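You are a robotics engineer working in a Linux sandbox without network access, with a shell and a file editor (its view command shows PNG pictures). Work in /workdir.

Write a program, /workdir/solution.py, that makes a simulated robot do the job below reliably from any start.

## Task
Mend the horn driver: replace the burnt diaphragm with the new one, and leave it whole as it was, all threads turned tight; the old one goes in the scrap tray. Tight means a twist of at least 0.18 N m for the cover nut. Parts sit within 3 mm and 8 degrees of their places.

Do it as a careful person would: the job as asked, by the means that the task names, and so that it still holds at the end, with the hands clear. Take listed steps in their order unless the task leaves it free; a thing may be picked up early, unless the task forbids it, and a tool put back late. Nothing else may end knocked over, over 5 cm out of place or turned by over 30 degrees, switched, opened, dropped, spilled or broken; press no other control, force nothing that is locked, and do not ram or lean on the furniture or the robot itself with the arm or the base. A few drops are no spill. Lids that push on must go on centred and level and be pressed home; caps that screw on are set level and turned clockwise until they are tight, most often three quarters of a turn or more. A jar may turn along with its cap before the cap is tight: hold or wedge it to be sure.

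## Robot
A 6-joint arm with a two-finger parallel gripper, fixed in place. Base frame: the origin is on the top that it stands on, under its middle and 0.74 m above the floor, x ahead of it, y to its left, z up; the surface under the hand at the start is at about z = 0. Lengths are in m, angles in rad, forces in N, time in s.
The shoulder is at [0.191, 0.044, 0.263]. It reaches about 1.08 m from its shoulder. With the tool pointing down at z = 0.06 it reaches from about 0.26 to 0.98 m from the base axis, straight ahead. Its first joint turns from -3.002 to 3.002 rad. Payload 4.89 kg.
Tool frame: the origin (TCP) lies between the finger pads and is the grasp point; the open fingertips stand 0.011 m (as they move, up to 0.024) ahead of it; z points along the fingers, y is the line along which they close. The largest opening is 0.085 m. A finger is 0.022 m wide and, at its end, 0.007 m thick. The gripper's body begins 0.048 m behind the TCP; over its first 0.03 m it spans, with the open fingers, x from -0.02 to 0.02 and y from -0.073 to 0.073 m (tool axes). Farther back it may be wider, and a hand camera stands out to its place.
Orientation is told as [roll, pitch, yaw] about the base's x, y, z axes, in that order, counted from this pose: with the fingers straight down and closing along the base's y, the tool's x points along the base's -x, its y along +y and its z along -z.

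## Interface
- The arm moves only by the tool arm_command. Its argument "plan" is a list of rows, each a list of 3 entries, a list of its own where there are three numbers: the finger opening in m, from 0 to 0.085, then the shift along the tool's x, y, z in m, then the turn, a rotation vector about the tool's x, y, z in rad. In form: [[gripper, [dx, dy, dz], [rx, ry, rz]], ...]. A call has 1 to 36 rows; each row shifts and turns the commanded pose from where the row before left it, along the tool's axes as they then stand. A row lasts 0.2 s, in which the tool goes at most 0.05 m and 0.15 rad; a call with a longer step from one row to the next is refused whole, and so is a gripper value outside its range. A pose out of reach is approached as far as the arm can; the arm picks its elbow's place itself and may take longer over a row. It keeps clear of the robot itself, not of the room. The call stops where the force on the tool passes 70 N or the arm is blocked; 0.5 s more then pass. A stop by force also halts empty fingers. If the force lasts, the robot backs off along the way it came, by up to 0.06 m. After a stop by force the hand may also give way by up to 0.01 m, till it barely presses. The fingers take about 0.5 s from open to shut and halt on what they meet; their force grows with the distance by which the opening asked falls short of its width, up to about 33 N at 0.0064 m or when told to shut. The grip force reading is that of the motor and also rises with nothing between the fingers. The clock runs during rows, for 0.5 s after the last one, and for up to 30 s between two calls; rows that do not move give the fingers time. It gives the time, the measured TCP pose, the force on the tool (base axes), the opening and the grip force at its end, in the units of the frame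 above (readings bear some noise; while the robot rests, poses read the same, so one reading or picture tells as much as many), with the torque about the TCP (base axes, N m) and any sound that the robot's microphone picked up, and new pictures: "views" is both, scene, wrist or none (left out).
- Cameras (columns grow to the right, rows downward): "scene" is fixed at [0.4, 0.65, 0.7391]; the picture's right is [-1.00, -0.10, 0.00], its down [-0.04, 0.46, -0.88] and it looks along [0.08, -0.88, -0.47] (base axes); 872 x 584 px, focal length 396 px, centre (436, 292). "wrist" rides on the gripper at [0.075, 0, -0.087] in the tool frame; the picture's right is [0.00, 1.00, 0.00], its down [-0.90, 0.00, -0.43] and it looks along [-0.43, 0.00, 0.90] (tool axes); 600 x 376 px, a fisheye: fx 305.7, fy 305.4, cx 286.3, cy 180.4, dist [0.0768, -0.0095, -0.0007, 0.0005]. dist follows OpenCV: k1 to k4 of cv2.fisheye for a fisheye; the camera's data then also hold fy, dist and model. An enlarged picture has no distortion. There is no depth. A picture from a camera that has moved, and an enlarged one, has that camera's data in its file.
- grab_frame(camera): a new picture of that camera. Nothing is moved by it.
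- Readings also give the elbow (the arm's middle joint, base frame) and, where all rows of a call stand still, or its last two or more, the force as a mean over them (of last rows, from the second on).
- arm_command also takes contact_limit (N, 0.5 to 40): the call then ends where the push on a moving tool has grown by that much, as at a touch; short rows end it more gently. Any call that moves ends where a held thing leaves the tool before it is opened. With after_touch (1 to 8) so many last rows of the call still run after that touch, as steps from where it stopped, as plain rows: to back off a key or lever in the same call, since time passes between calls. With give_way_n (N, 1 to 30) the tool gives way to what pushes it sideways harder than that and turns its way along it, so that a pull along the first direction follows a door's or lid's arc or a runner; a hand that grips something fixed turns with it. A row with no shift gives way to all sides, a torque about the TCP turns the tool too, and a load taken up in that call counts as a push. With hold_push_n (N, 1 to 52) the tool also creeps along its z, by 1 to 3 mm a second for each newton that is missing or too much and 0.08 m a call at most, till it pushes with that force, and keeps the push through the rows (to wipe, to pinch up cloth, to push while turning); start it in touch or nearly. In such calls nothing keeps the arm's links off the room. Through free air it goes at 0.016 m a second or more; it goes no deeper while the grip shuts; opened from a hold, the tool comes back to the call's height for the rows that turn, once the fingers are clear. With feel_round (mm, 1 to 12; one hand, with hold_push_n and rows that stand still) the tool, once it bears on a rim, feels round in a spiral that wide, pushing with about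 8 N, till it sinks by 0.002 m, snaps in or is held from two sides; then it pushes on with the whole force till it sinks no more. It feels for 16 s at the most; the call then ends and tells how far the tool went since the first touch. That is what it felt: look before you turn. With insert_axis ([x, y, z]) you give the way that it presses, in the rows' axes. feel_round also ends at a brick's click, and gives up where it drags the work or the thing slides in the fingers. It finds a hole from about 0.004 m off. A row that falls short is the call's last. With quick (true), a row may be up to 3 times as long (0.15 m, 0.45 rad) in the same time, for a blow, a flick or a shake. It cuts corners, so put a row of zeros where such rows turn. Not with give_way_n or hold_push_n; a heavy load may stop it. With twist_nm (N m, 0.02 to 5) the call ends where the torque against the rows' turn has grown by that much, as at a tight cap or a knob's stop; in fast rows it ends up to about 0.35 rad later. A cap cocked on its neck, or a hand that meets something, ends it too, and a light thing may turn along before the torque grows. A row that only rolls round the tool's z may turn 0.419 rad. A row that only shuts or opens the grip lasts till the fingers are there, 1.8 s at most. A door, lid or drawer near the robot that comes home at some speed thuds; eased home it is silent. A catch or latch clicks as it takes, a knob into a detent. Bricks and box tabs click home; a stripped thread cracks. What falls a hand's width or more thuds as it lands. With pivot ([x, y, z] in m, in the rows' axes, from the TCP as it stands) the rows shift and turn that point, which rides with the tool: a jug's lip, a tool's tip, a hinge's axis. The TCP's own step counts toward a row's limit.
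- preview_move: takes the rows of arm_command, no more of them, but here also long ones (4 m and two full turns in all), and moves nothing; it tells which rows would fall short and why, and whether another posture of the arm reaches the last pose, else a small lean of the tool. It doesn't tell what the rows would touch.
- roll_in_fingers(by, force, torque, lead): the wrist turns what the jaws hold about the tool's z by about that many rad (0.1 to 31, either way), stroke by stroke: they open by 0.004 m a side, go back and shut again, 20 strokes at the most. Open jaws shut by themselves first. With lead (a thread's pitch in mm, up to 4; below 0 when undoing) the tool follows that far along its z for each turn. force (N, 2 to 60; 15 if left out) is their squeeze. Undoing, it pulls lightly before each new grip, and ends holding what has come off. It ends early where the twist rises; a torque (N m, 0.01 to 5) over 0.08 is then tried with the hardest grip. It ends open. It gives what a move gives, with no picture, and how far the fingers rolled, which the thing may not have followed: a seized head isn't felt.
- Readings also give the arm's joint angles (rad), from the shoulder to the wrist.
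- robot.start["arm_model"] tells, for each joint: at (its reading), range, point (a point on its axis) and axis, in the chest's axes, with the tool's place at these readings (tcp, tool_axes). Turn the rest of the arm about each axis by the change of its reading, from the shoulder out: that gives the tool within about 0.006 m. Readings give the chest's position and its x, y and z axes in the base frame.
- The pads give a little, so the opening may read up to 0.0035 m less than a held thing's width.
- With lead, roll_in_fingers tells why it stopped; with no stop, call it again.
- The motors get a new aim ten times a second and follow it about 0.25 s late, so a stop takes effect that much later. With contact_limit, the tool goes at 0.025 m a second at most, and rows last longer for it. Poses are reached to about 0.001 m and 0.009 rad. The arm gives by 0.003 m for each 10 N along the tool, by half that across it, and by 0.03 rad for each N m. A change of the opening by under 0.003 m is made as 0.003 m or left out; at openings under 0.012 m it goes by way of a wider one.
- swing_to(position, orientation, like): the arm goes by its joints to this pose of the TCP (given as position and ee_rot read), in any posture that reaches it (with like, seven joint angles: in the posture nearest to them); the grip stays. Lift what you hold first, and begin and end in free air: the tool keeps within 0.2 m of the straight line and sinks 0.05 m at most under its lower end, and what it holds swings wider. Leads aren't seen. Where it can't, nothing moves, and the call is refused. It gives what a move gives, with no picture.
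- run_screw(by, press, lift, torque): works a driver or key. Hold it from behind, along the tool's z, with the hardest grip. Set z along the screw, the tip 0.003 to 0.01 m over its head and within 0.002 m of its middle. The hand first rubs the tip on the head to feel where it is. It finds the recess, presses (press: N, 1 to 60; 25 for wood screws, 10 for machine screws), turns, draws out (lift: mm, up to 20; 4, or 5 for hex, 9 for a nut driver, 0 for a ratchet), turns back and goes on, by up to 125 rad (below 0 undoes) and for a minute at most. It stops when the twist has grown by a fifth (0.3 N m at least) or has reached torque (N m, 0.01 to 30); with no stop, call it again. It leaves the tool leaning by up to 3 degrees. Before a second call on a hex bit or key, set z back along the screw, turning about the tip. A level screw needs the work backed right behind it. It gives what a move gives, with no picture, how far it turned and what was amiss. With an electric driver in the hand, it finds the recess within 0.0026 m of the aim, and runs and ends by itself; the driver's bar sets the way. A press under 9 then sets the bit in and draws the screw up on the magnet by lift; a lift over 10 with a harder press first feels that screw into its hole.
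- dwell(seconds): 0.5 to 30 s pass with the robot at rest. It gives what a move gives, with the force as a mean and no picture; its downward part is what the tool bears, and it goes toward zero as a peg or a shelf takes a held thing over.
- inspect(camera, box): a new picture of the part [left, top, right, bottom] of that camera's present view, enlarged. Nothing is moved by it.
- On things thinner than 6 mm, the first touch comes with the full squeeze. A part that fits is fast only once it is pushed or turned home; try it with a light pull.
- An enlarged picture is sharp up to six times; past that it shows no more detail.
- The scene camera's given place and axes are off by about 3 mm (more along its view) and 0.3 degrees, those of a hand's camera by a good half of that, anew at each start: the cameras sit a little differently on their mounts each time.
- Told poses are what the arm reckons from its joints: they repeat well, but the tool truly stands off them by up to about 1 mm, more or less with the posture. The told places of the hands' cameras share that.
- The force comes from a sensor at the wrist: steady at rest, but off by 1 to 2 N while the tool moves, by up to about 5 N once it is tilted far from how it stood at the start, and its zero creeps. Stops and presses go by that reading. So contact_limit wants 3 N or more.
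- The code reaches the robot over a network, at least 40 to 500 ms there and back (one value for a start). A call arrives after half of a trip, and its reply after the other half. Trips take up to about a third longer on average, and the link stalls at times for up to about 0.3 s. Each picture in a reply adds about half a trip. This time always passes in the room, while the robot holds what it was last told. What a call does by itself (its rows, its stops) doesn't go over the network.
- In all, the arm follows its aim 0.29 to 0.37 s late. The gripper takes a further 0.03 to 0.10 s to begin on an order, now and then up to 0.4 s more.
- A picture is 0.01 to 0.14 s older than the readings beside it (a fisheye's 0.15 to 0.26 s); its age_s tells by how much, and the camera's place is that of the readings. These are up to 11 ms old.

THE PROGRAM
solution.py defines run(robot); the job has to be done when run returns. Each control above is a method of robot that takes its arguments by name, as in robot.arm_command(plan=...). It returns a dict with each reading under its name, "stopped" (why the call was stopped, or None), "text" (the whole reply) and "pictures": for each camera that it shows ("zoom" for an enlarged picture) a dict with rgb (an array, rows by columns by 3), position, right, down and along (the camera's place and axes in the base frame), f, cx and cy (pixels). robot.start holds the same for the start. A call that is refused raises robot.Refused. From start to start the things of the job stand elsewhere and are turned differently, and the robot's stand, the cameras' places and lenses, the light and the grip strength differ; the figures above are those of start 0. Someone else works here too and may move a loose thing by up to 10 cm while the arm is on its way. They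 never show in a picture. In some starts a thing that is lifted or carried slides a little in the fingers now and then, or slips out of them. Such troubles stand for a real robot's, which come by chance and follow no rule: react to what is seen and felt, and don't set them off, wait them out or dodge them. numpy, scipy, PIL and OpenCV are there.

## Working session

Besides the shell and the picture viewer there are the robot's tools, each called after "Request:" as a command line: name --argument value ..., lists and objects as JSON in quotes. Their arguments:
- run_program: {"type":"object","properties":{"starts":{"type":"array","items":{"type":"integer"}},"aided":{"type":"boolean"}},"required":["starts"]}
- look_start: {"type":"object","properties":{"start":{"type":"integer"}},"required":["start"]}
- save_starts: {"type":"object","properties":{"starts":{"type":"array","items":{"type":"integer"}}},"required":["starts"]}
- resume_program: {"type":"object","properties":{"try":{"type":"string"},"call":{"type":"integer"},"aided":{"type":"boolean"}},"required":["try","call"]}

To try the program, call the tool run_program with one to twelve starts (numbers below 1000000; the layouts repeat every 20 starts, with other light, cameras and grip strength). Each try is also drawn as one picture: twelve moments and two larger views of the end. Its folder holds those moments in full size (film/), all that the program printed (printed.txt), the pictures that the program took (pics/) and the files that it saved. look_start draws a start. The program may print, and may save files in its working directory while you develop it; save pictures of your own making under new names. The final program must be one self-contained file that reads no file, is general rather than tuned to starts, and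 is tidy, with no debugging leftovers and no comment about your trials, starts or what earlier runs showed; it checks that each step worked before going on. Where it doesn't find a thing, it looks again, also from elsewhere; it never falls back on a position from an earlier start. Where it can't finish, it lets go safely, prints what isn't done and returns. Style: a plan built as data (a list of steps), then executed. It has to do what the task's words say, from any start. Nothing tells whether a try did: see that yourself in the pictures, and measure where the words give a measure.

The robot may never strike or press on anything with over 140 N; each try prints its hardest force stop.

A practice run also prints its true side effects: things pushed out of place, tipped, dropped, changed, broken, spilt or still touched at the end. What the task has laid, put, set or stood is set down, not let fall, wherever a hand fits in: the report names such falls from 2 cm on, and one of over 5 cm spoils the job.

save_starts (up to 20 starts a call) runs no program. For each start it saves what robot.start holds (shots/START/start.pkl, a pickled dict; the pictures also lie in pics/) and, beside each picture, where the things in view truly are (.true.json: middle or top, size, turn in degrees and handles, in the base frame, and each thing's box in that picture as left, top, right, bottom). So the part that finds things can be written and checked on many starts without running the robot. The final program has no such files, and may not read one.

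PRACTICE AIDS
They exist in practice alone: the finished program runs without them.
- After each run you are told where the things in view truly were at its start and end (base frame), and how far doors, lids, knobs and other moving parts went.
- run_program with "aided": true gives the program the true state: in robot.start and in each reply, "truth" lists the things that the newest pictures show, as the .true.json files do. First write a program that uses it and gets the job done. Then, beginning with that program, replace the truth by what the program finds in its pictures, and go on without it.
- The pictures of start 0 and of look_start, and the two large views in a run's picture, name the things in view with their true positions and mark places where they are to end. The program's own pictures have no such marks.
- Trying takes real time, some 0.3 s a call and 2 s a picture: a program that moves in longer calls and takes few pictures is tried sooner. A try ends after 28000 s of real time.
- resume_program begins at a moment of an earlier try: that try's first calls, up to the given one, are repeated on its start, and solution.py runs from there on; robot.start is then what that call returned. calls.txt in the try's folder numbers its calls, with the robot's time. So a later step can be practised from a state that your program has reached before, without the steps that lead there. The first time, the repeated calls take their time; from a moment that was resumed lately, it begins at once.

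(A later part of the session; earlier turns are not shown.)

View /tmp/w0.png

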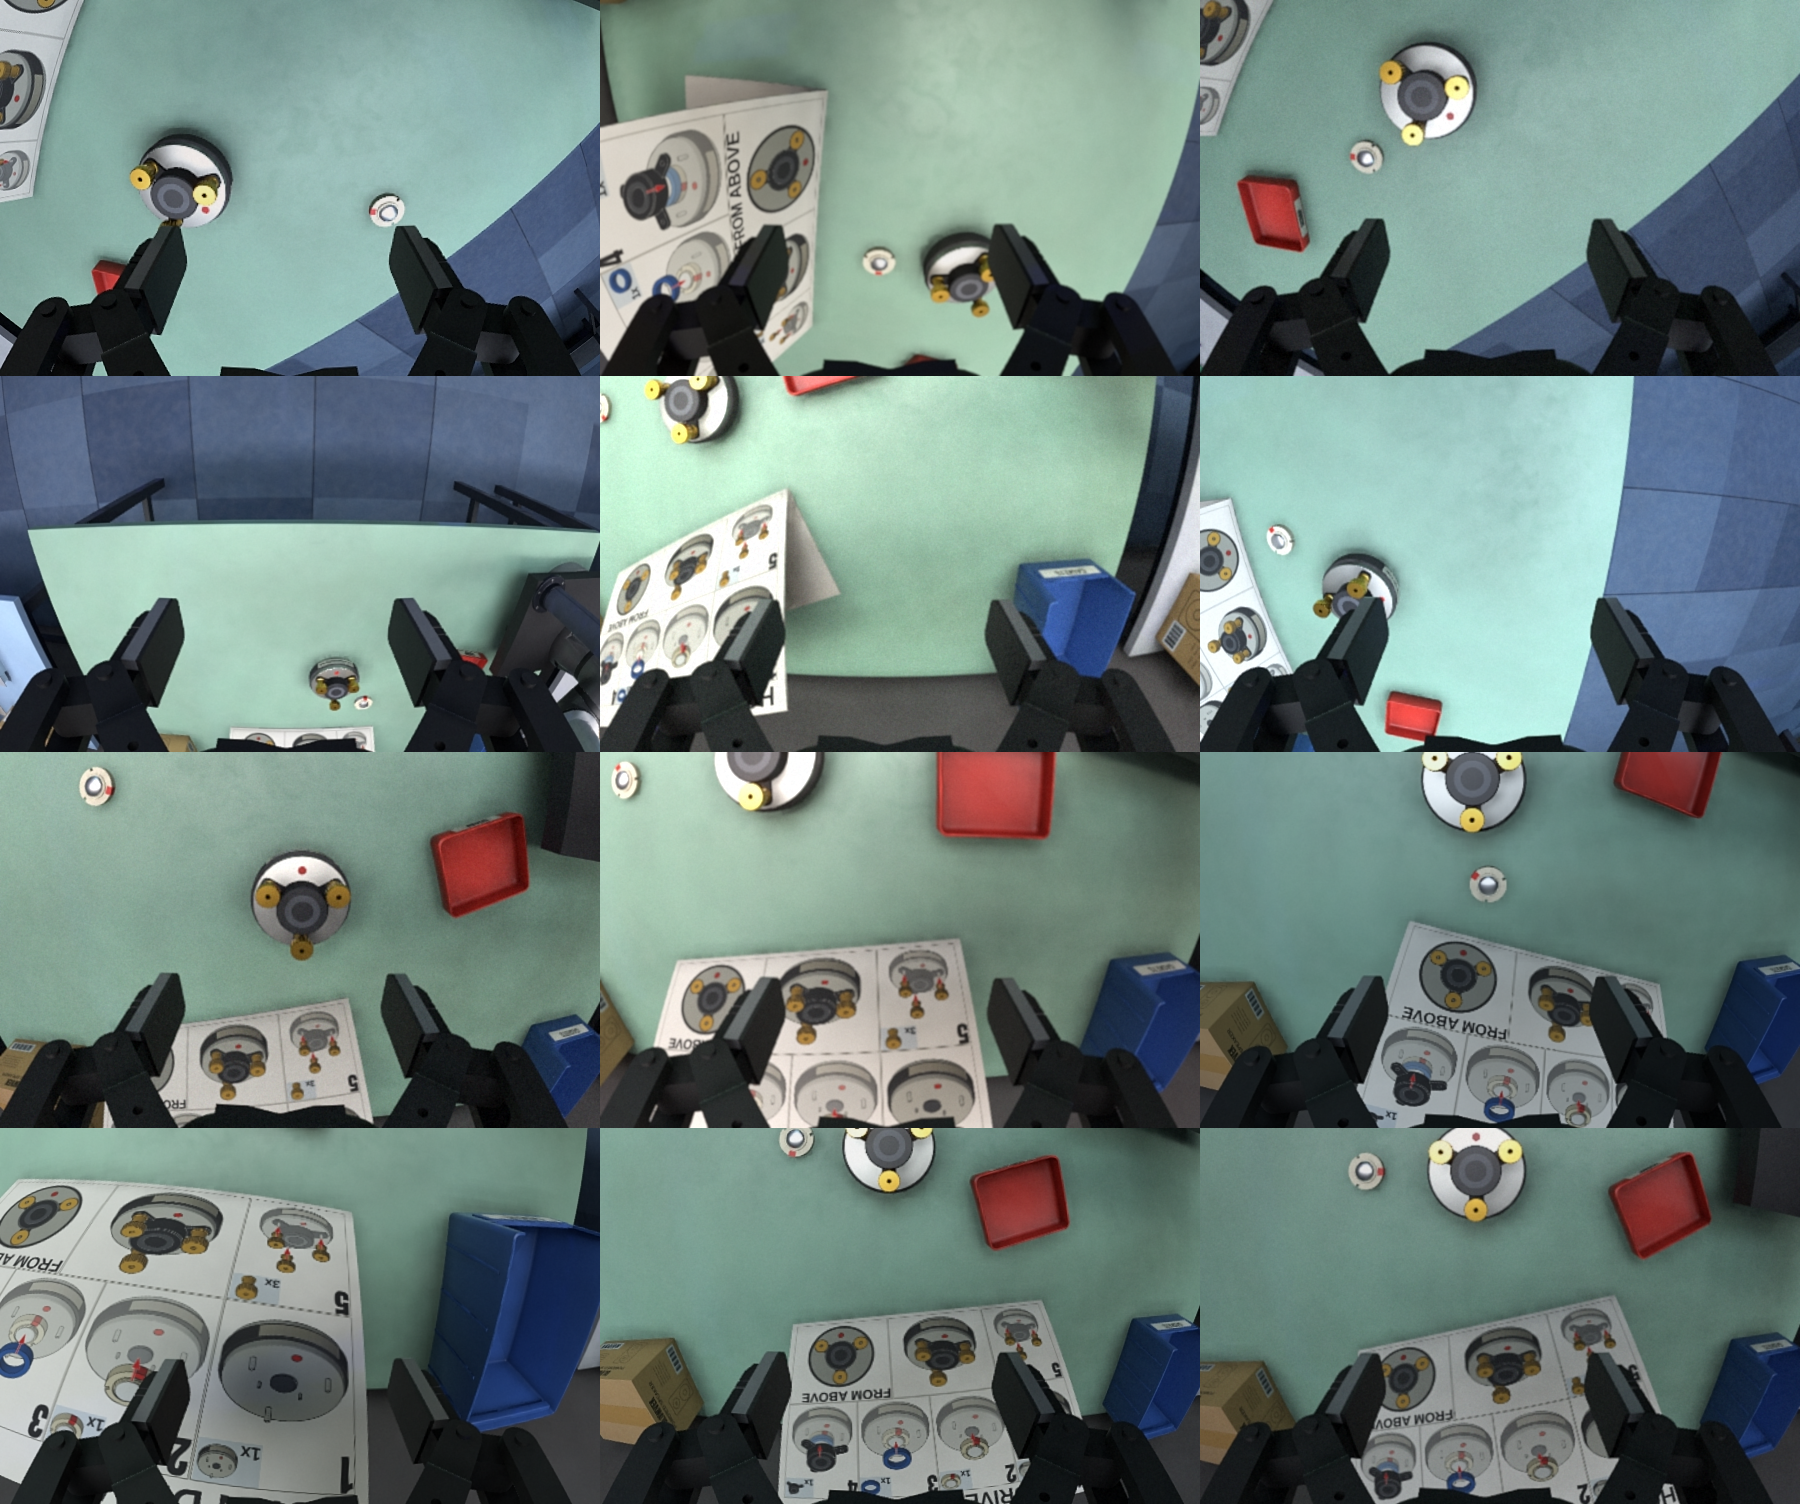

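View /tmp/s0.png

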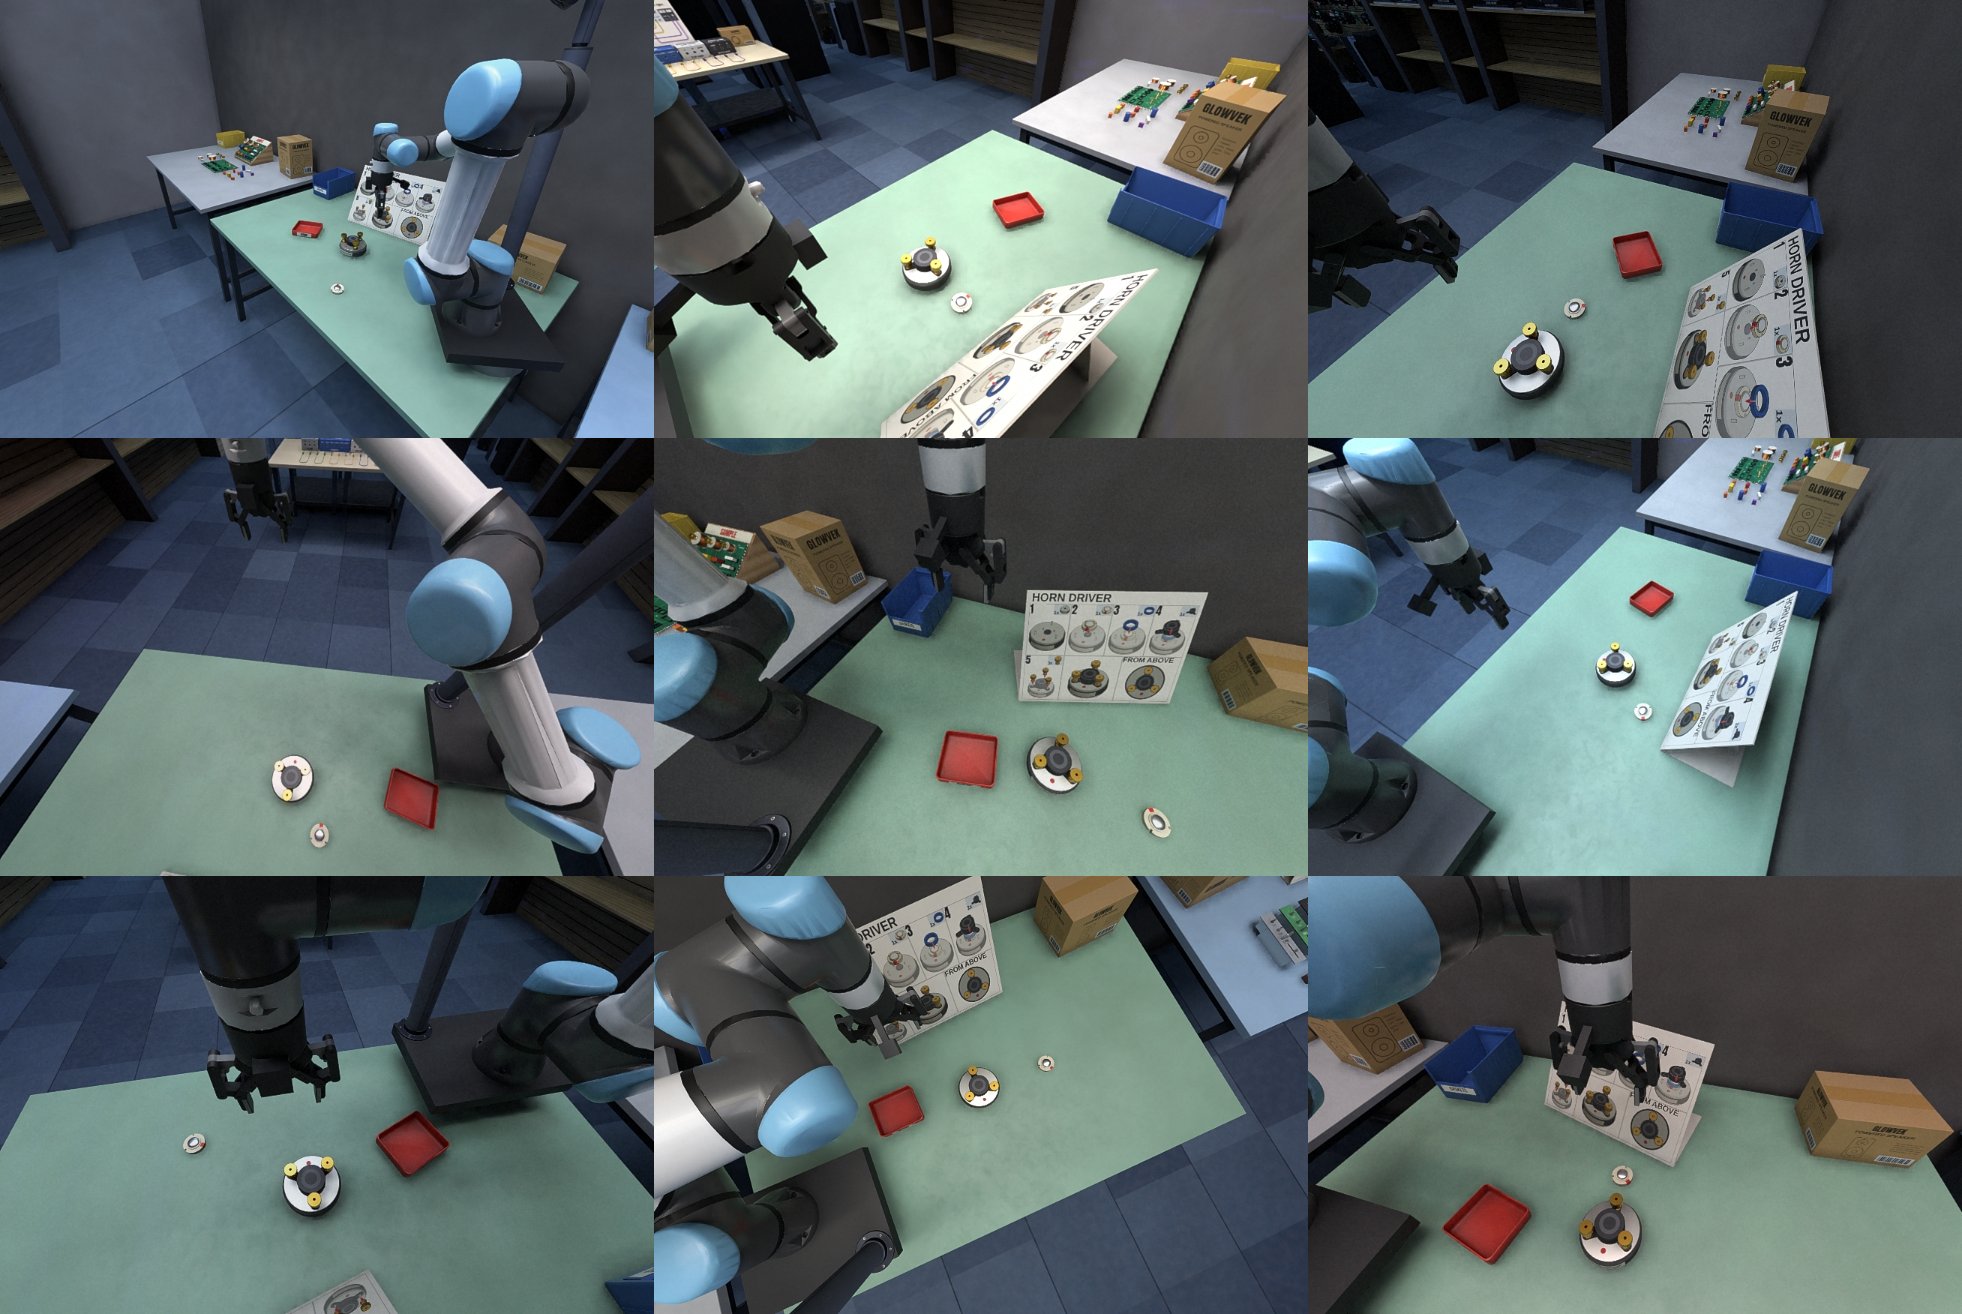

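View /tmp/s1.png

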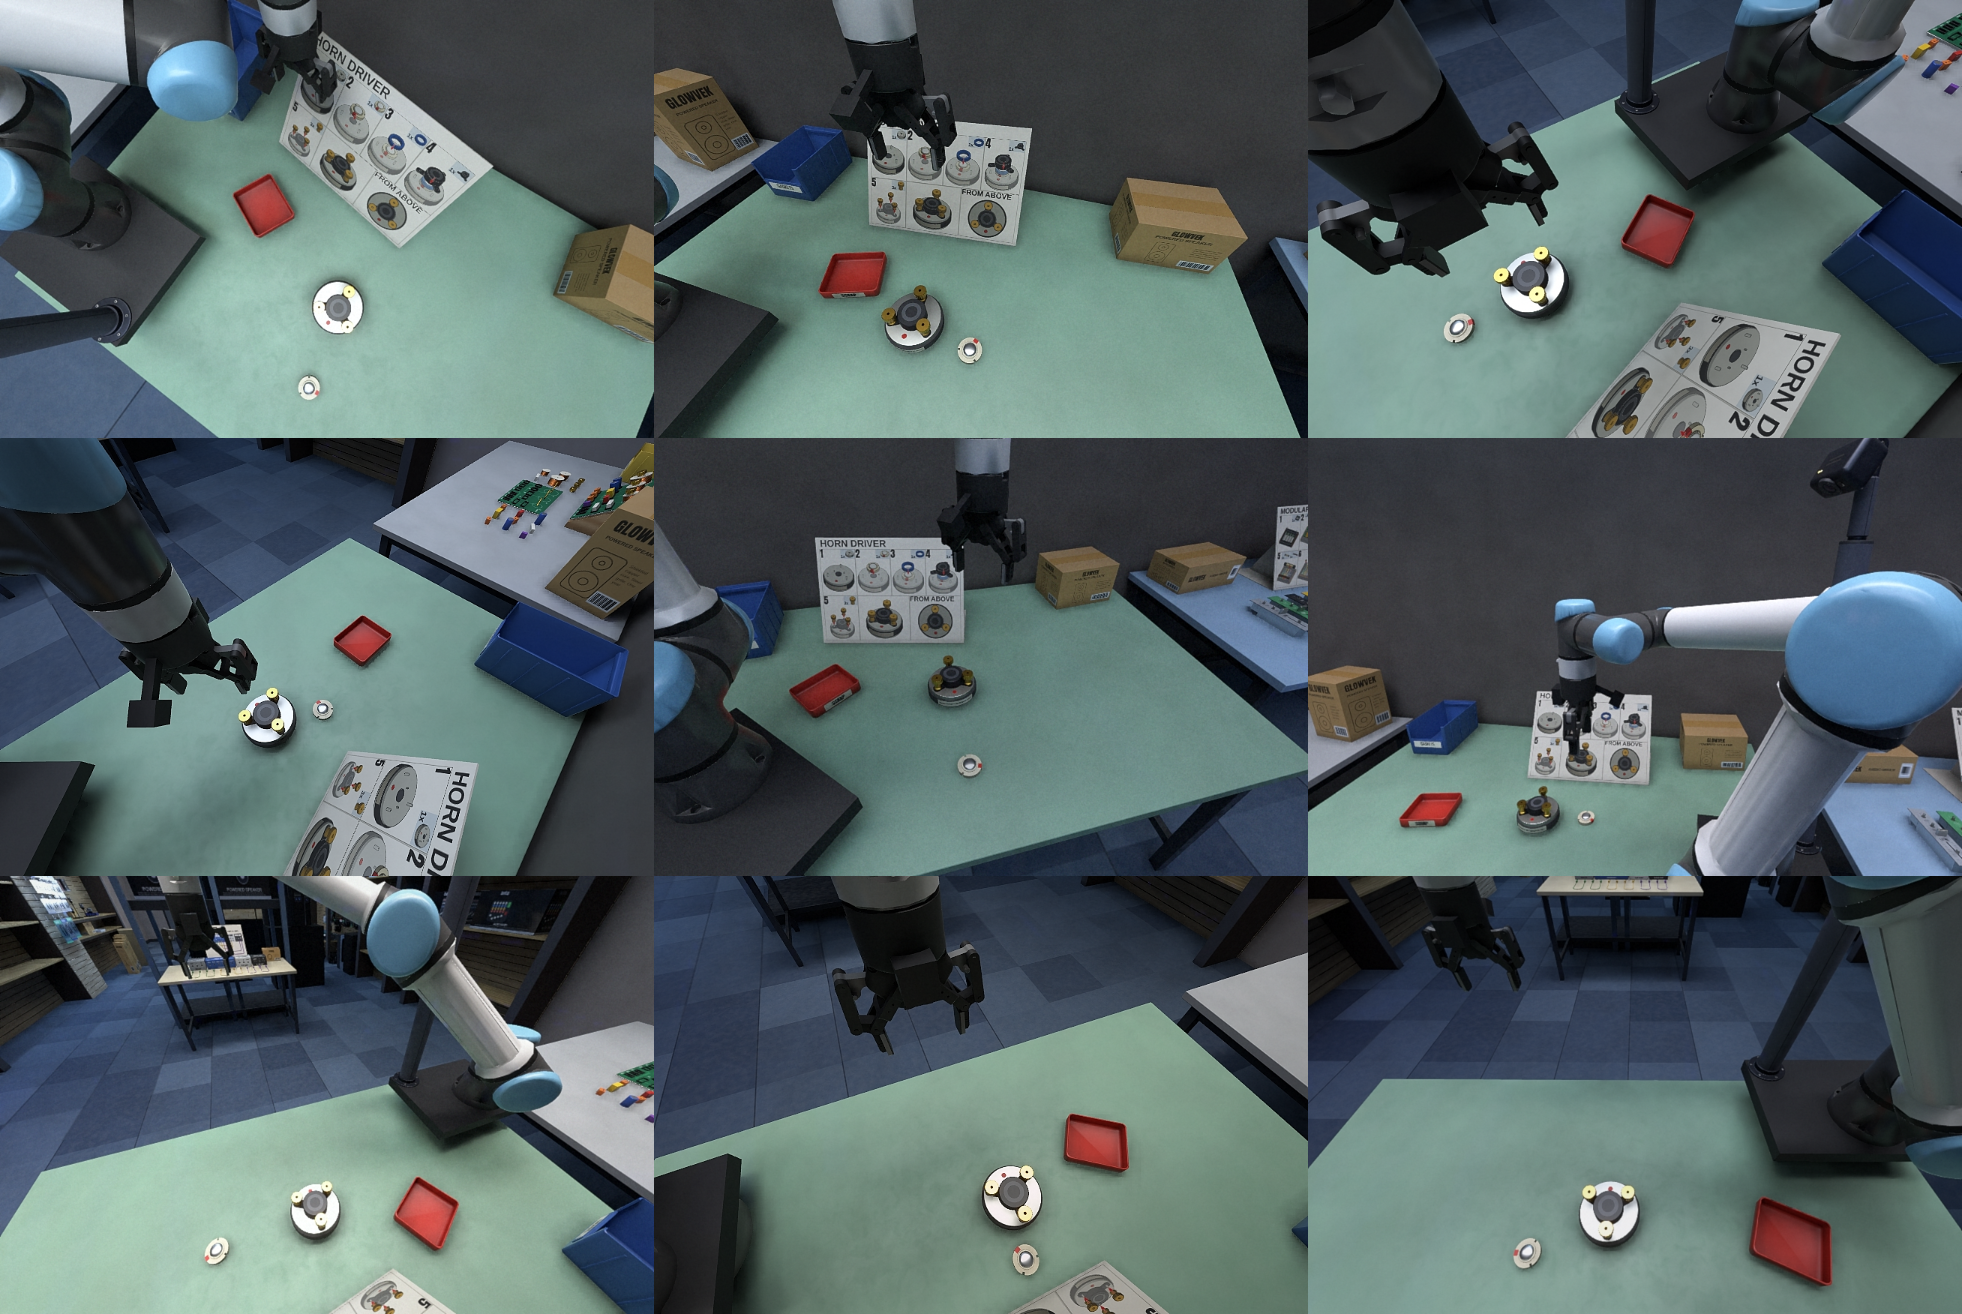

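```bash
cd /workdir; cat > solution.py <<'E'
import numpy as np
def run(robot):
    print([m for m in dir(robot) if not m.startswith('_')])
    print(robot.start.get('truth'))
    for box in ([470,195,735,365],[490,215,610,295],[600,215,730,295],[480,280,600,360],[590,280,720,360],[480,380,600,490],[630,480,710,545]):
        r=robot.inspect(camera='scene',box=box)
        print(r['text'], {k:(v if k!='rgb' else v.shape) for k,v in r['pictures']['zoom'].items()})
E
```

```text
(no output)
```

Request:
run_program --starts '[4]' --aided true

```text
start 4: the program ran to its end; ended at 2 s after 7 calls; force stops 0; side effects: none; picture: runs/002_start4/film.png
truly, at the start (base frame, m): new diaphragm middle [0.212, -0.817, 0.009], turned 117.0 degrees; driver cover middle [0.25, -0.6, 0.052], turned -90.0 degrees; cover nut middle [0.282, -0.6, 0.06], turned -90.0 degrees; cover nut middle [0.219, -0.564, 0.06], turned -90.0 degrees; cover nut middle [0.219, -0.636, 0.06], turned -90.0 degrees; scrap top [0.182, -0.413, 0.004], turned -76.0 degrees; scrap tray middle [0.182, -0.413, 0.015], turned -76.0 degrees; driver magnet middle [0.24, -0.6, 0.028], turned -90.0 degrees; driver leaflet middle [0.54, -0.645, 0.133], turned -70.0 degrees
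truly, at the end (base frame, m): new diaphragm middle [0.212, -0.817, 0.009], turned 117.0 degrees; driver cover middle [0.25, -0.6, 0.052], turned -90.0 degrees; cover nut middle [0.282, -0.6, 0.06], turned -90.0 degrees; cover nut middle [0.219, -0.564, 0.06], turned -90.0 degrees; cover nut middle [0.219, -0.636, 0.06], turned -90.0 degrees; scrap top [0.182, -0.413, 0.004], turned -76.0 degrees; scrap tray middle [0.182, -0.413, 0.015], turned -76.0 degrees; driver magnet middle [0.24, -0.6, 0.028], turned -90.0 degrees; driver leaflet middle [0.54, -0.645, 0.133], turned -70.0 degrees
1, 0.03], 'yaw': -76.0, 'tilt': 0, 'foot_top_z': [0.0, 0.03]}, {'name': 'driver magnet', 'centre': [0.24, -0.6, 0.028], 'size': [0.12, 0.12, 0.055], 'yaw': -90.0, 'tilt': 0, 'foot_top_z': [0.0, 0.055]}, {'name': 'driver leaflet', 'centre': [0.54, -0.645, 0.133], 'size': [0.42, 0.193, 0.265], 'yaw': -70.0, 'tilt': 0, 'foot_top_z': [0.0, 0.265]}]
3.29 times; it has an f, cx and cy of its own {'position': array([ 0.05  , -0.5   ,  0.5792]), 'right': array([ 0.3667, -0.9303,  0.    ]), 'down': array([-0.7154, -0.282 , -0.6393]), 'along': array([ 0.5948,  0.2344, -0.7689]), 'f': 989.4, 'cx': -111.9, 'cy': 331.5, 'age_s': 0.028, 'rgb': (584, 872, 3)}
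7.27 times; it has an f, cx and cy of its own {'position': array([ 0.05  , -0.5   ,  0.5792]), 'right': array([ 0.3667, -0.9303,  0.    ]), 'down': array([-0.7154, -0.282 , -0.6393]), 'along': array([ 0.5948,  0.2344, -0.7689]), 'f': 2184.8, 'cx': -392.4, 'cy': 560.9, 'age_s': 0.042, 'rgb': (584, 872, 3)}
6.71 times; it has an f, cx and cy of its own {'position': array([ 0.05  , -0.5   ,  0.5792]), 'right': array([ 0.3667, -0.9303,  0.    ]), 'down': array([-0.7154, -0.282 , -0.6393]), 'along': array([ 0.5948,  0.2344, -0.7689]), 'f': 2016.8, 'cx': -1100.1, 'cy': 540.2, 'age_s': 0.023, 'rgb': (584, 872, 3)}
7.27 times; it has an f, cx and cy of its own {'position': array([ 0.05  , -0.5   ,  0.5792]), 'right': array([ 0.3667, -0.9303,  0.    ]), 'down': array([-0.7154, -0.282 , -0.6393]), 'along': array([ 0.5948,  0.2344, -0.7689]), 'f': 2184.8, 'cx': -319.7, 'cy': 88.5, 'age_s': 0.046, 'rgb': (584, 872, 3)}
6.71 times; it has an f, cx and cy of its own {'position': array([ 0.05  , -0.5   ,  0.5792]), 'right': array([ 0.3667, -0.9303,  0.    ]), 'down': array([-0.7154, -0.282 , -0.6393]), 'along': array([ 0.5948,  0.2344, -0.7689]), 'f': 2016.8, 'cx': -1033.0, 'cy': 104.2, 'age_s': 0.047, 'rgb': (584, 872, 3)}
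5.31 times; it has an f, cx and cy of its own {'position': array([ 0.05  , -0.5   ,  0.5792]), 'right': array([ 0.3667, -0.9303,  0.    ]), 'down': array([-0.7154, -0.282 , -0.6393]), 'along': array([ 0.5948,  0.2344, -0.7689]), 'f': 1596.3, 'cx': -116.1, 'cy': -467.2, 'age_s': 0.027, 'rgb': (584, 872, 3)}
8.98 times; it has an f, cx and cy of its own {'position': array([ 0.05  , -0.5   ,  0.5792]), 'right': array([ 0.3667, -0.9303,  0.    ]), 'down': array([-0.7154, -0.282 , -0.6393]), 'along': array([ 0.5948,  0.2344, -0.7689]), 'f': 2701.3, 'cx': -1666.4, 'cy': -1689.1, 'age_s': 0.027, 'rgb': (584, 872, 3)}
```

```bash
cd /workdir; ls -R runs/002_start4 | head -60; head -c 1000 runs/002_start4/printed.txt; cat runs/002_start4/calls.txt
cat > /tmp/grid.py <<'E'
import sys,cv2,numpy as np
out=sys.argv[1];n=int(sys.argv[2]);w=int(sys.argv[3]);fs=sys.argv[4:]
L=[]
for f in fs:
    im=cv2.imread(f);h=int(w*0.67)
    s=min(w/im.shape[1],h/im.shape[0]);im=cv2.resize(im,None,fx=s,fy=s,interpolation=cv2.INTER_AREA if s<1 else cv2.INTER_CUBIC)
    c=np.zeros((h,w,3),np.uint8);c[:im.shape[0],:im.shape[1]]=im[:h,:w]
    cv2.putText(c,'/'.join(f.split('/')[-3:])[-40:],(3,14),0,0.45,(0,255,255),1);L.append(c)
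while len(L)%n:L.append(np.zeros_like(L[0]))
cv2.imwrite(out,np.vstack([np.hstack(L[i:i+n]) for i in range(0,len(L),n)]))
E
python3 /tmp/grid.py /tmp/g.png 2 872 $(ls runs/002_start4/pics/*zoom*.png | tail -6)
```

```text
runs/002_start4:
calls.txt
film
film.png
pics
printed.txt
solution.py

runs/002_start4/film:
00_0s.png
01_0s.png
02_0s.png
03_0s.png
04_0s.png
05_0s.png
06_2s.png
07_2s.png
08_2s.png
09_2s.png
10_2s.png
11_2s.png

runs/002_start4/pics:
000_scene.json
000_scene.png
000_wrist.json
000_wrist.png
001_zoom.json
001_zoom.png
002_zoom.json
002_zoom.png
003_zoom.json
003_zoom.png
004_zoom.json
004_zoom.png
005_zoom.json
005_zoom.png
006_zoom.json
006_zoom.png
007_zoom.json
007_zoom.png
['Refused', 'start']
[{'name': 'new diaphragm', 'centre': [0.212, -0.817, 0.009], 'size': [0.048, 0.048, 0.018], 'yaw': 117.0, 'tilt': 0, 'foot_top_z': [0.0, 0.018]}, {'name': 'driver cover', 'centre': [0.25, -0.6, 0.052], 'size': [0.097, 0.084, 0.024], 'yaw': -90.0, 'tilt': 0, 'foot_top_z': [0.04, 0.064]}, {'name': 'cover nut', 'centre': [0.282, -0.6, 0.06], 'size': [0.026, 0.026, 0.031], 'yaw': -90.0, 'tilt': 0, 'foot_top_z': [0.045, 0.076]}, {'name': 'cover nut', 'centre': [0.219, -0.564, 0.06], 'size': [0.026, 0.026, 0.031], 'yaw': -90.0, 'tilt': 0, 'foot_top_z': [0.045, 0.076]}, {'name': 'cover nut', 'centre': [0.219, -0.636, 0.06], 'size': [0.026, 0.026, 0.031], 'yaw': -90.0, 'tilt': 0, 'foot_top_z': [0.045, 0.076]}, {'name': 'scrap', 'top': [0.182, -0.413, 0.004], 'size': [0.124, 0.104], 'yaw': -76.0}, {'name': 'scrap tray', 'centre': [0.182, -0.413, 0.015], 'size': [0.13, 0.11, 0.03], 'yaw': -76.0, 'tilt': 0, 'foot_top_z': [0.0, 0.03]}, {'name': 'driver magnet', 'centre': [0.241 0.1 s inspect
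2 0.6 s inspect
3 0.9 s inspect
4 1.2 s inspect
5 1.5 s inspect
6 1.7 s inspect
7 2.0 s inspect
```

View /tmp/g.png

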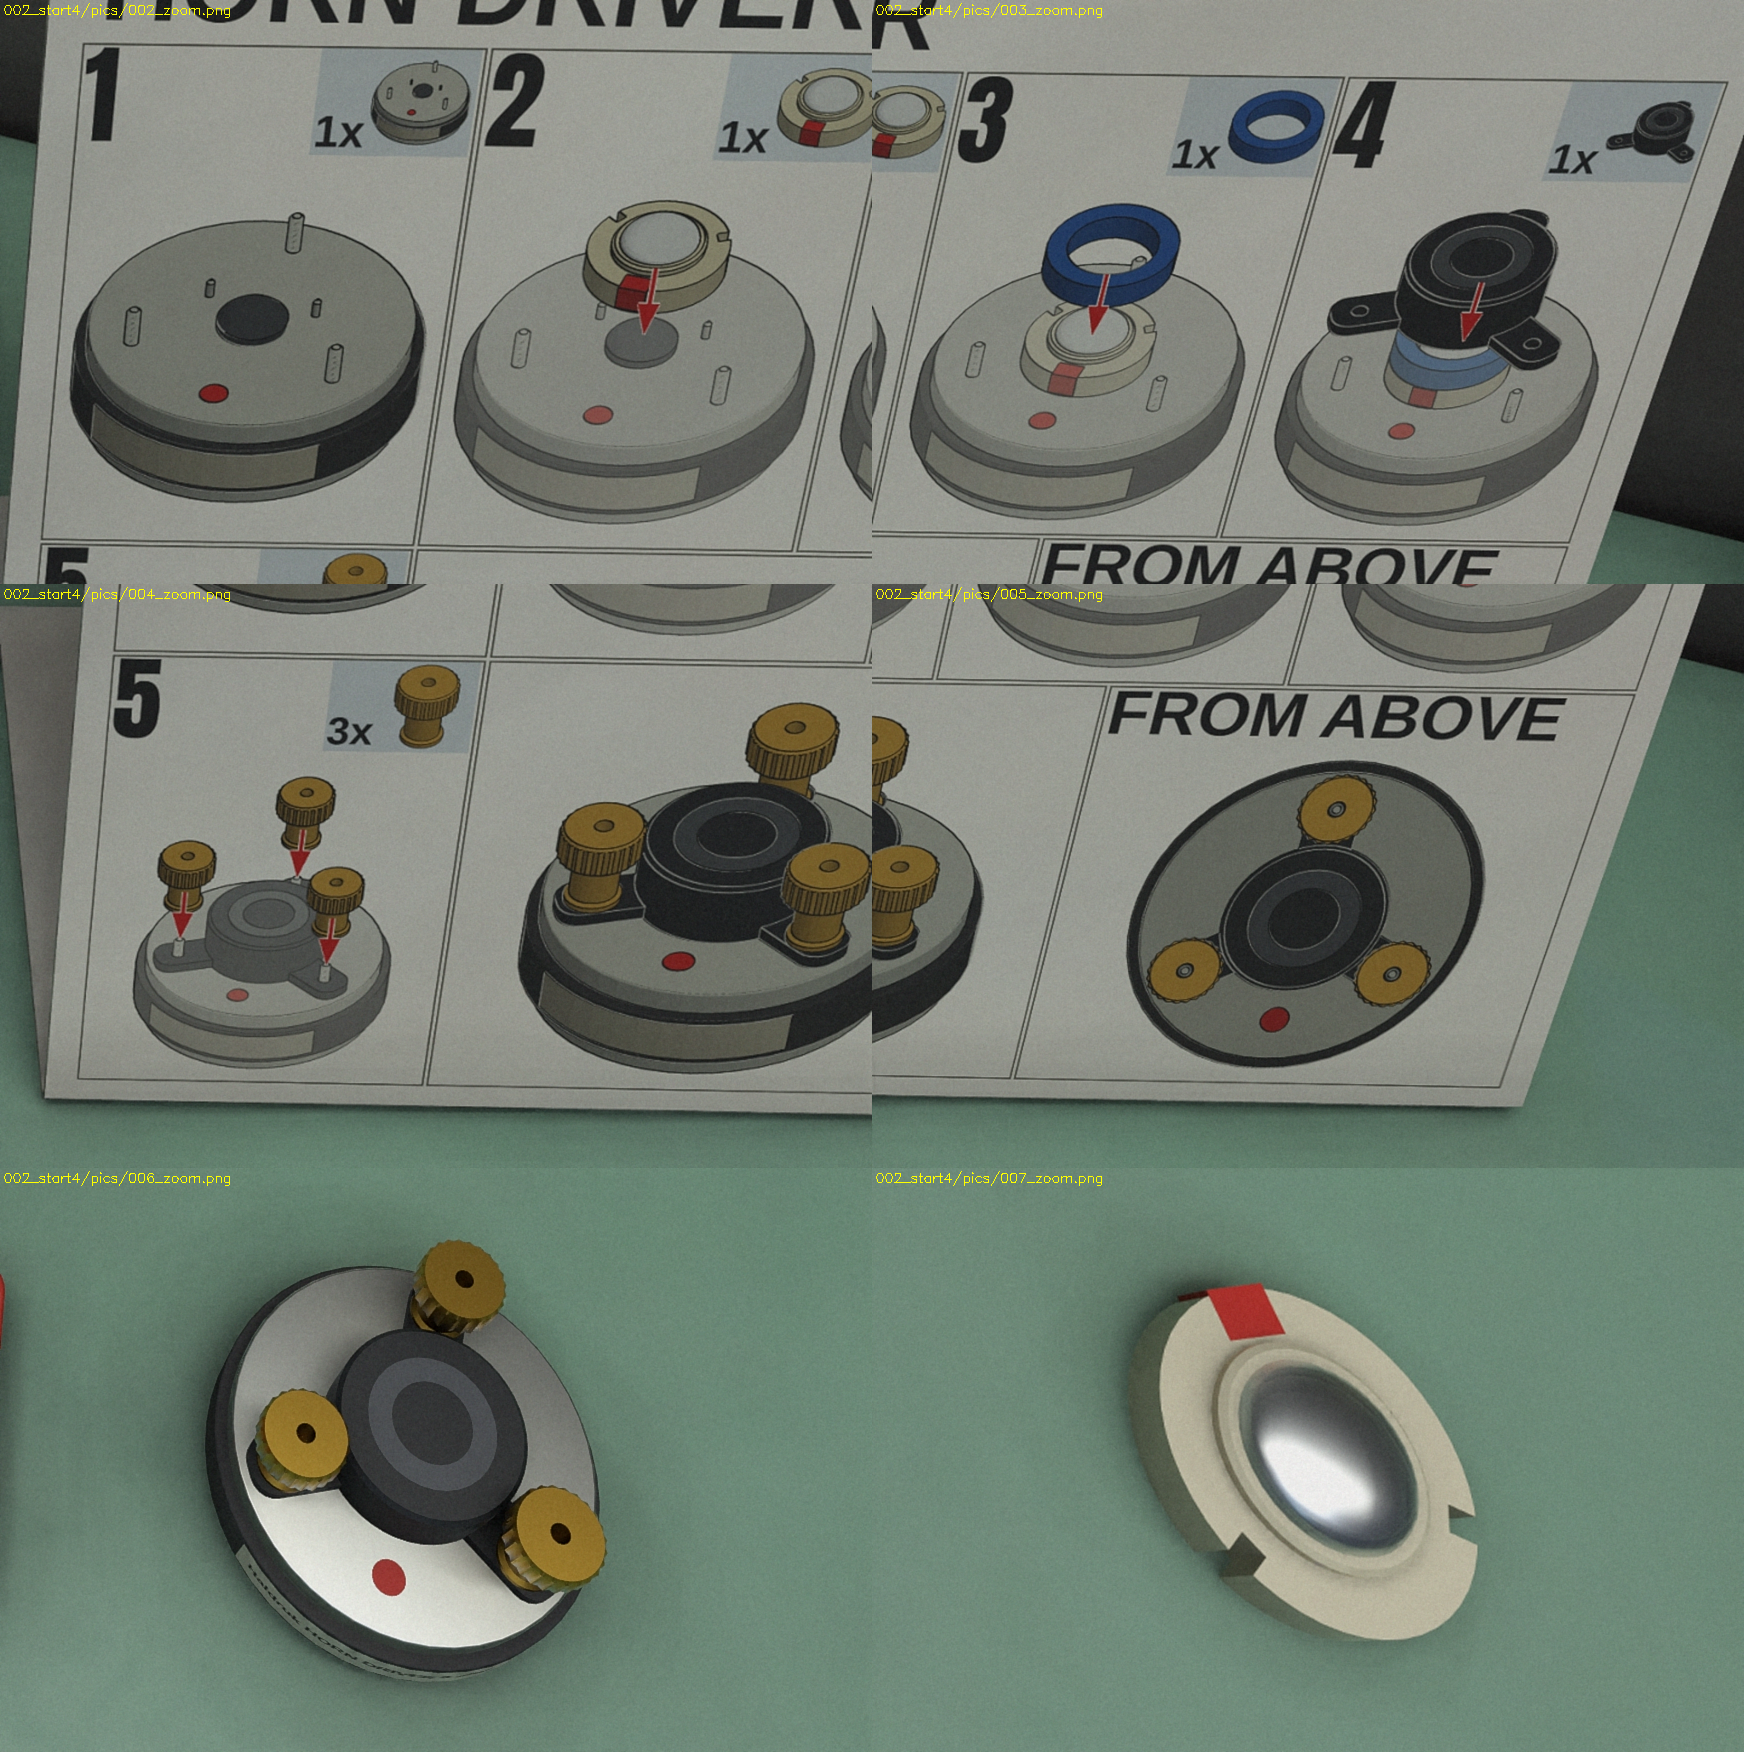

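```bash
mkdir -p /workdir/dev; cd /workdir/dev; cat > lib0.py <<'E'
import numpy as np, cv2, pickle
from scipy.spatial.transform import Rotation as Rot
DOWN=np.diag([-1.,1.,-1.])
def rz(a): return Rot.from_rotvec([0,0,a]).as_matrix()
def wrap(a): return (a+np.pi)%(2*np.pi)-np.pi
class Arm:
    def __init__(s,robot):
        s.robot=robot; s.r=robot.start; s.grip=min(0.085,s.r['finger_gap']); s.n=0
    @property
    def p(s): return np.array(s.r['position'])
    @property
    def R(s): return Rot.from_euler('xyz',s.r['ee_rot']).as_matrix()@DOWN
    @property
    def yaw(s): return s.r['ee_rot'][2]
    def log(s,tag,r,full=False):
        s.n+=1
        print(s.n,tag,'t',r.get('time_s'),'p',r.get('position'),'rot',r.get('ee_rot'),'F',r.get('contact_force'),'T',r.get('ft_torque'),'gap',r.get('finger_gap'),'ff',r.get('finger_force'),'stop',r.get('stopped'))
        std=('time_s','position','ee_rot','contact_force','ft_torque','finger_gap','finger_force','joint angles','elbow','chest')
        ex=[l for l in r['text'].split('\n') if not l.startswith(std)]
        if ex: print('     ',' | '.join(ex))
    def call(s,name,**k):
        r=getattr(s.robot,name)(**k); s.r=r; s.log(name,r); return r
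    def cmd(s,plan,**k):
        k.setdefault('views','none'); s.grip=plan[-1][0]
        return s.call('arm_command',plan=plan,**k)
    def move(s,p=None,yaw=None,grip=None,step=0.045,R=None,still=1,**k):
        p=s.p if p is None else np.array(p,float); g=s.grip if grip is None else grip
        R0=s.R; p0=s.p
        if R is None:
            yaw=s.yaw if yaw is None else yaw
            q6=s.r['joint angles'][6]+wrap(np.arctan2(p[1],p[0])-np.arctan2(p0[1],p0[0]))
            d=wrap(yaw-s.yaw)
            if q6-d>3.0: d+=2*np.pi
            if q6-d<-3.0: d-=2*np.pi
            tilt=Rot.from_matrix(rz(s.yaw)@DOWN@R0.T).as_rotvec()
            f=lambda t: rz(d*t)@Rot.from_rotvec(tilt*t).as_matrix()@R0; ang=abs(d)+np.linalg.norm(tilt)
        else:
            v=Rot.from_matrix(R@R0.T).as_rotvec(); f=lambda t: Rot.from_rotvec(v*t).as_matrix()@R0; ang=np.linalg.norm(v)
        n=int(max(1,np.ceil(np.linalg.norm(p-p0)/step),np.ceil(ang/0.14)))
        rows=[]
        for i in range(n):
            A=f(i/n);B=f((i+1)/n)
            rows.append([g,list(A.T@(p-p0)/n),list(Rot.from_matrix(A.T@B).as_rotvec())])
        rows+=[[g,[0,0,0],[0,0,0]]]*still
        while len(rows)>36:
            s.cmd(rows[:34]); rows=rows[34:]
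        return s.cmd(rows,**k)
    def set(s,g,n=3,**k): return s.cmd([[g,[0,0,0],[0,0,0]]]*n,**k)
    def zoom(s,box,cam='wrist'):
        r=s.robot.inspect(camera=cam,box=[int(b) for b in box]); s.n+=1; print(s.n,'zoom'); return r['pictures']['zoom']
    def grab(s,cam='wrist'):
        r=s.robot.grab_frame(camera=cam); s.n+=1; s.last=r; print(s.n,'grab'); return r['pictures'][cam]
def project(pic,P):
    P=np.atleast_2d(P)-pic['position']
    x,y,z=P@pic['right'],P@pic['down'],P@pic['along']
    if pic.get('model')=='fisheye':
        r=np.hypot(x,y)+1e-12; t=np.arctan2(r,z); k=pic['dist']
        d=t*(1+k[0]*t**2+k[1]*t**4+k[2]*t**6+k[3]*t**8)/r
        return np.c_[pic['cx']+pic['f']*x*d,pic['cy']+pic['fy']*y*d]
    return np.c_[pic['cx']+pic['f']*x/z,pic['cy']+pic['f']*y/z]
def zoom_at(a,pic,P,half,cam='wrist'):
    u,v=project(pic,P)[0]; h,w=pic['rgb'].shape[:2]
    return a.zoom([max(0,u-half*w/h),max(0,v-half),min(w,u+half*w/h),min(h,v+half)],cam)
def truth(r,name): return [t for t in r['truth'] if t['name']==name]
E
cat > e1.py <<'E'
def run(robot):
    a=Arm(robot)
    m=truth(robot.start,'driver magnet')[0]; c=np.array(m['centre']); psi=np.radians(m['yaw'])
    a.move([c[0],c[1],0.34],0)
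    a.move([c[0],c[1],0.16],0)
    pic=a.grab(); zoom_at(a,pic,[c[0],c[1],0.05],110)
    a.move([c[0],c[1],0.16],0)
    a.set(0.085)
    nut=c[:2]+0.042*np.array([np.cos(psi+np.pi/2),np.sin(psi+np.pi/2)])
    a.move([*nut,0.13],0,grip=0.04)
    pic=a.grab(); zoom_at(a,pic,[*nut,0.076],40)
    a.move([*nut,0.090],0,grip=0.04,step=0.02)
    pic=a.grab(); zoom_at(a,pic,[*nut,0.076],70)
    sp=a.grab('scene'); zoom_at(a,sp,[*nut,0.076],50,'scene')
    a.set(0.0)
    zoom_at(a,pic,[*nut,0.076],70)
    zoom_at(a,sp,[*nut,0.076],50,'scene')
    a.call('roll_in_fingers',by=-31,force=30,lead=-1.0)
    zoom_at(a,sp,[*nut,0.076],50,'scene')
    a.grab(); print(a.last['truth'])
E
cat lib0.py e1.py > ../solution.py
```

```text
(no output)
```

Request:
run_program --starts '[4]' --aided true

```text
start 4: the program ran to its end; ended at 78 s after 20 calls; force stops 0; side effects: none; picture: runs/003_start4/film.png
truly, at the start (base frame, m): new diaphragm middle [0.212, -0.817, 0.009], turned 117.0 degrees; driver cover middle [0.25, -0.6, 0.052], turned -90.0 degrees; cover nut middle [0.282, -0.6, 0.06], turned -90.0 degrees; cover nut middle [0.219, -0.564, 0.06], turned -90.0 degrees; cover nut middle [0.219, -0.636, 0.06], turned -90.0 degrees; scrap top [0.182, -0.413, 0.004], turned -76.0 degrees; scrap tray middle [0.182, -0.413, 0.015], turned -76.0 degrees; driver magnet middle [0.24, -0.6, 0.028], turned -90.0 degrees; driver leaflet middle [0.54, -0.645, 0.133], turned -70.0 degrees
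truly, at the end (base frame, m): new diaphragm middle [0.212, -0.817, 0.009], turned 117.0 degrees; driver cover middle [0.25, -0.6, 0.052], turned -90.0 degrees; cover nut middle [0.282, -0.599, 0.062], turned -20.0 degrees; cover nut middle [0.219, -0.563, 0.06], turned -90.0 degrees; cover nut middle [0.219, -0.636, 0.06], turned -90.0 degrees; scrap top [0.182, -0.413, 0.004], turned -76.0 degrees; driver magnet middle [0.24, -0.6, 0.028], turned -90.0 degrees; scrap tray middle [0.182, -0.413, 0.015], turned -76.0 degrees; driver leaflet middle [0.54, -0.645, 0.133], turned -70.0 degrees
1 stop None
      joints allow a turn about the tool's z of: [4.538, -1.571]
6 arm_command t 7.6 p [0.2399, -0.6002, 0.16] rot [-0.003, 0.002, 0.002] F [0.1, 0.5, 0.2] T [-0.06, 0.01, 0.01] gap 0.085 ff 0.1 stop None
      mean force: [0.17, 0.15, 0.23] | joints allow a turn about the tool's z of: [4.538, -1.571]
7 arm_command t 9.0 p [0.2822, -0.5992, 0.1299] rot [-0.003, 0.003, 0.0] F [-0.2, 0.2, 0.0] T [-0.03, -0.03, 0.01] gap 0.0406 ff 0.1 stop None
      joints allow a turn about the tool's z of: [4.363, -1.571]
8 grab
9 zoom
10 arm_command t 11.1 p [0.2825, -0.6001, 0.0902] rot [0.007, -0.003, 0.0] F [-0.4, 0.4, 0.3] T [-0.07, -0.07, 0.01] gap 0.0406 ff 0.1 stop None
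      joints allow a turn about the tool's z of: [4.363, -1.571]
11 grab
12 zoom
13 grab
14 zoom
15 arm_command t 14.1 p [0.2827, -0.5996, 0.0906] rot [0.01, -0.003, 0.0] F [0.1, 2.7, 1.4] T [0.07, -0.04, 0.02] gap 0.0261 ff 36.4 stop None
      mean force: [0.07, 2.1, 1.16] | joints allow a turn about the tool's z of: [4.363, -1.571]
16 zoom
17 zoom
18 roll_in_fingers t 77.6 p [0.2812, -0.5992, 0.092] rot [-0.012, -0.002, 1.208] F [0.2, 0.2, 0.0] T [-0.02, 0.04, 0.0] gap 0.0394 ff 0.1 stop None
      mean force: [0.28, 0.07, 0.06] | fingers rolled: -13.788 | strokes: 5
19 zoom
20 grab
[{'name': 'new diaphragm', 'centre': [0.212, -0.817, 0.009], 'size': [0.048, 0.048, 0.018], 'yaw': 117.0, 'tilt': 0, 'foot_top_z': [0.0, 0.018]}, {'name': 'driver cover', 'centre': [0.25, -0.6, 0.052], 'size': [0.097, 0.084, 0.024], 'yaw': -90.0, 'tilt': 0, 'foot_top_z': [0.04, 0.064]}, {'name': 'cover nut', 'centre': [0.282, -0.599, 0.062], 'size': [0.026, 0.026, 0.031], 'yaw': -20.0, 'tilt': 0, 'foot_top_z': [0.047, 0.078]}, {'name': 'cover nut', 'centre': [0.219, -0.563, 0.06], 'size': [0.026, 0.026, 0.031], 'yaw': -90.0, 'tilt': 0, 'foot_top_z': [0.045, 0.076]}, {'name': 'cover nut', 'centre': [0.219, -0.636, 0.06], 'size': [0.026, 0.026, 0.031], 'yaw': -90.0, 'tilt': 0, 'foot_top_z': [0.045, 0.076]}, {'name': 'scrap', 'top': [0.182, -0.413, 0.004], 'size': [0.124, 0.104], 'yaw': -76.0}, {'name': 'driver magnet', 'centre': [0.24, -0.6, 0.028], 'size': [0.12, 0.12, 0.055], 'yaw': -90.0, 'tilt': 0, 'foot_top_z': [0.0, 0.055]}, {'name': 'scrap tray', 'centre': [0.182, -0.413, 0.015], 'size': [0.13, 0.11, 0.03], 'yaw': -76.0, 'tilt': 0, 'foot_top_z': [0.0, 0.03]}, {'name': 'driver leaflet', 'centre': [0.54, -0.645, 0.133], 'size': [0.42, 0.193, 0.265], 'yaw': -70.0, 'tilt': 0, 'foot_top_z':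 [0.0, 0.265]}]
```

```bash
cd /workdir; head -12 runs/003_start4/printed.txt | cut -c1-250; python3 /tmp/grid.py /tmp/g.png 3 600 $(ls runs/003_start4/pics/*.png | tail -n +3)
```

```text
1 arm_command t 2.4 p [0.2398, -0.5997, 0.3394] rot [0.0, -0.002, 0.004] F [0.1, 0.0, -0.1] T [-0.01, 0.03, -0.01] gap 0.085 ff 0.1 stop None
      joints allow a turn about the tool's z of: [4.538, -1.571]
2 arm_command t 4.2 p [0.24, -0.6004, 0.1599] rot [0.003, -0.002, -0.005] F [0.3, 0.1, 0.2] T [-0.02, 0.05, 0.01] gap 0.085 ff 0.0 stop None
      joints allow a turn about the tool's z of: [4.538, -1.571]
3 grab
4 zoom
5 arm_command t 6.1 p [0.24, -0.6002, 0.1601] rot [-0.003, 0.002, 0.002] F [0.1, 0.1, 0.3] T [-0.01, 0.01, 0.01] gap 0.085 ff 0.1 stop None
      joints allow a turn about the tool's z of: [4.538, -1.571]
6 arm_command t 7.6 p [0.2399, -0.6002, 0.16] rot [-0.003, 0.002, 0.002] F [0.1, 0.5, 0.2] T [-0.06, 0.01, 0.01] gap 0.085 ff 0.1 stop None
      mean force: [0.17, 0.15, 0.23] | joints allow a turn about the tool's z of: [4.538, -1.571]
7 arm_command t 9.0 p [0.2822, -0.5992, 0.1299] rot [-0.003, 0.003, 0.0] F [-0.2, 0.2, 0.0] T [-0.03, -0.03, 0.01] gap 0.0406 ff 0.1 stop None
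      joints allow a turn about the tool's z of: [4.363, -1.571]
```

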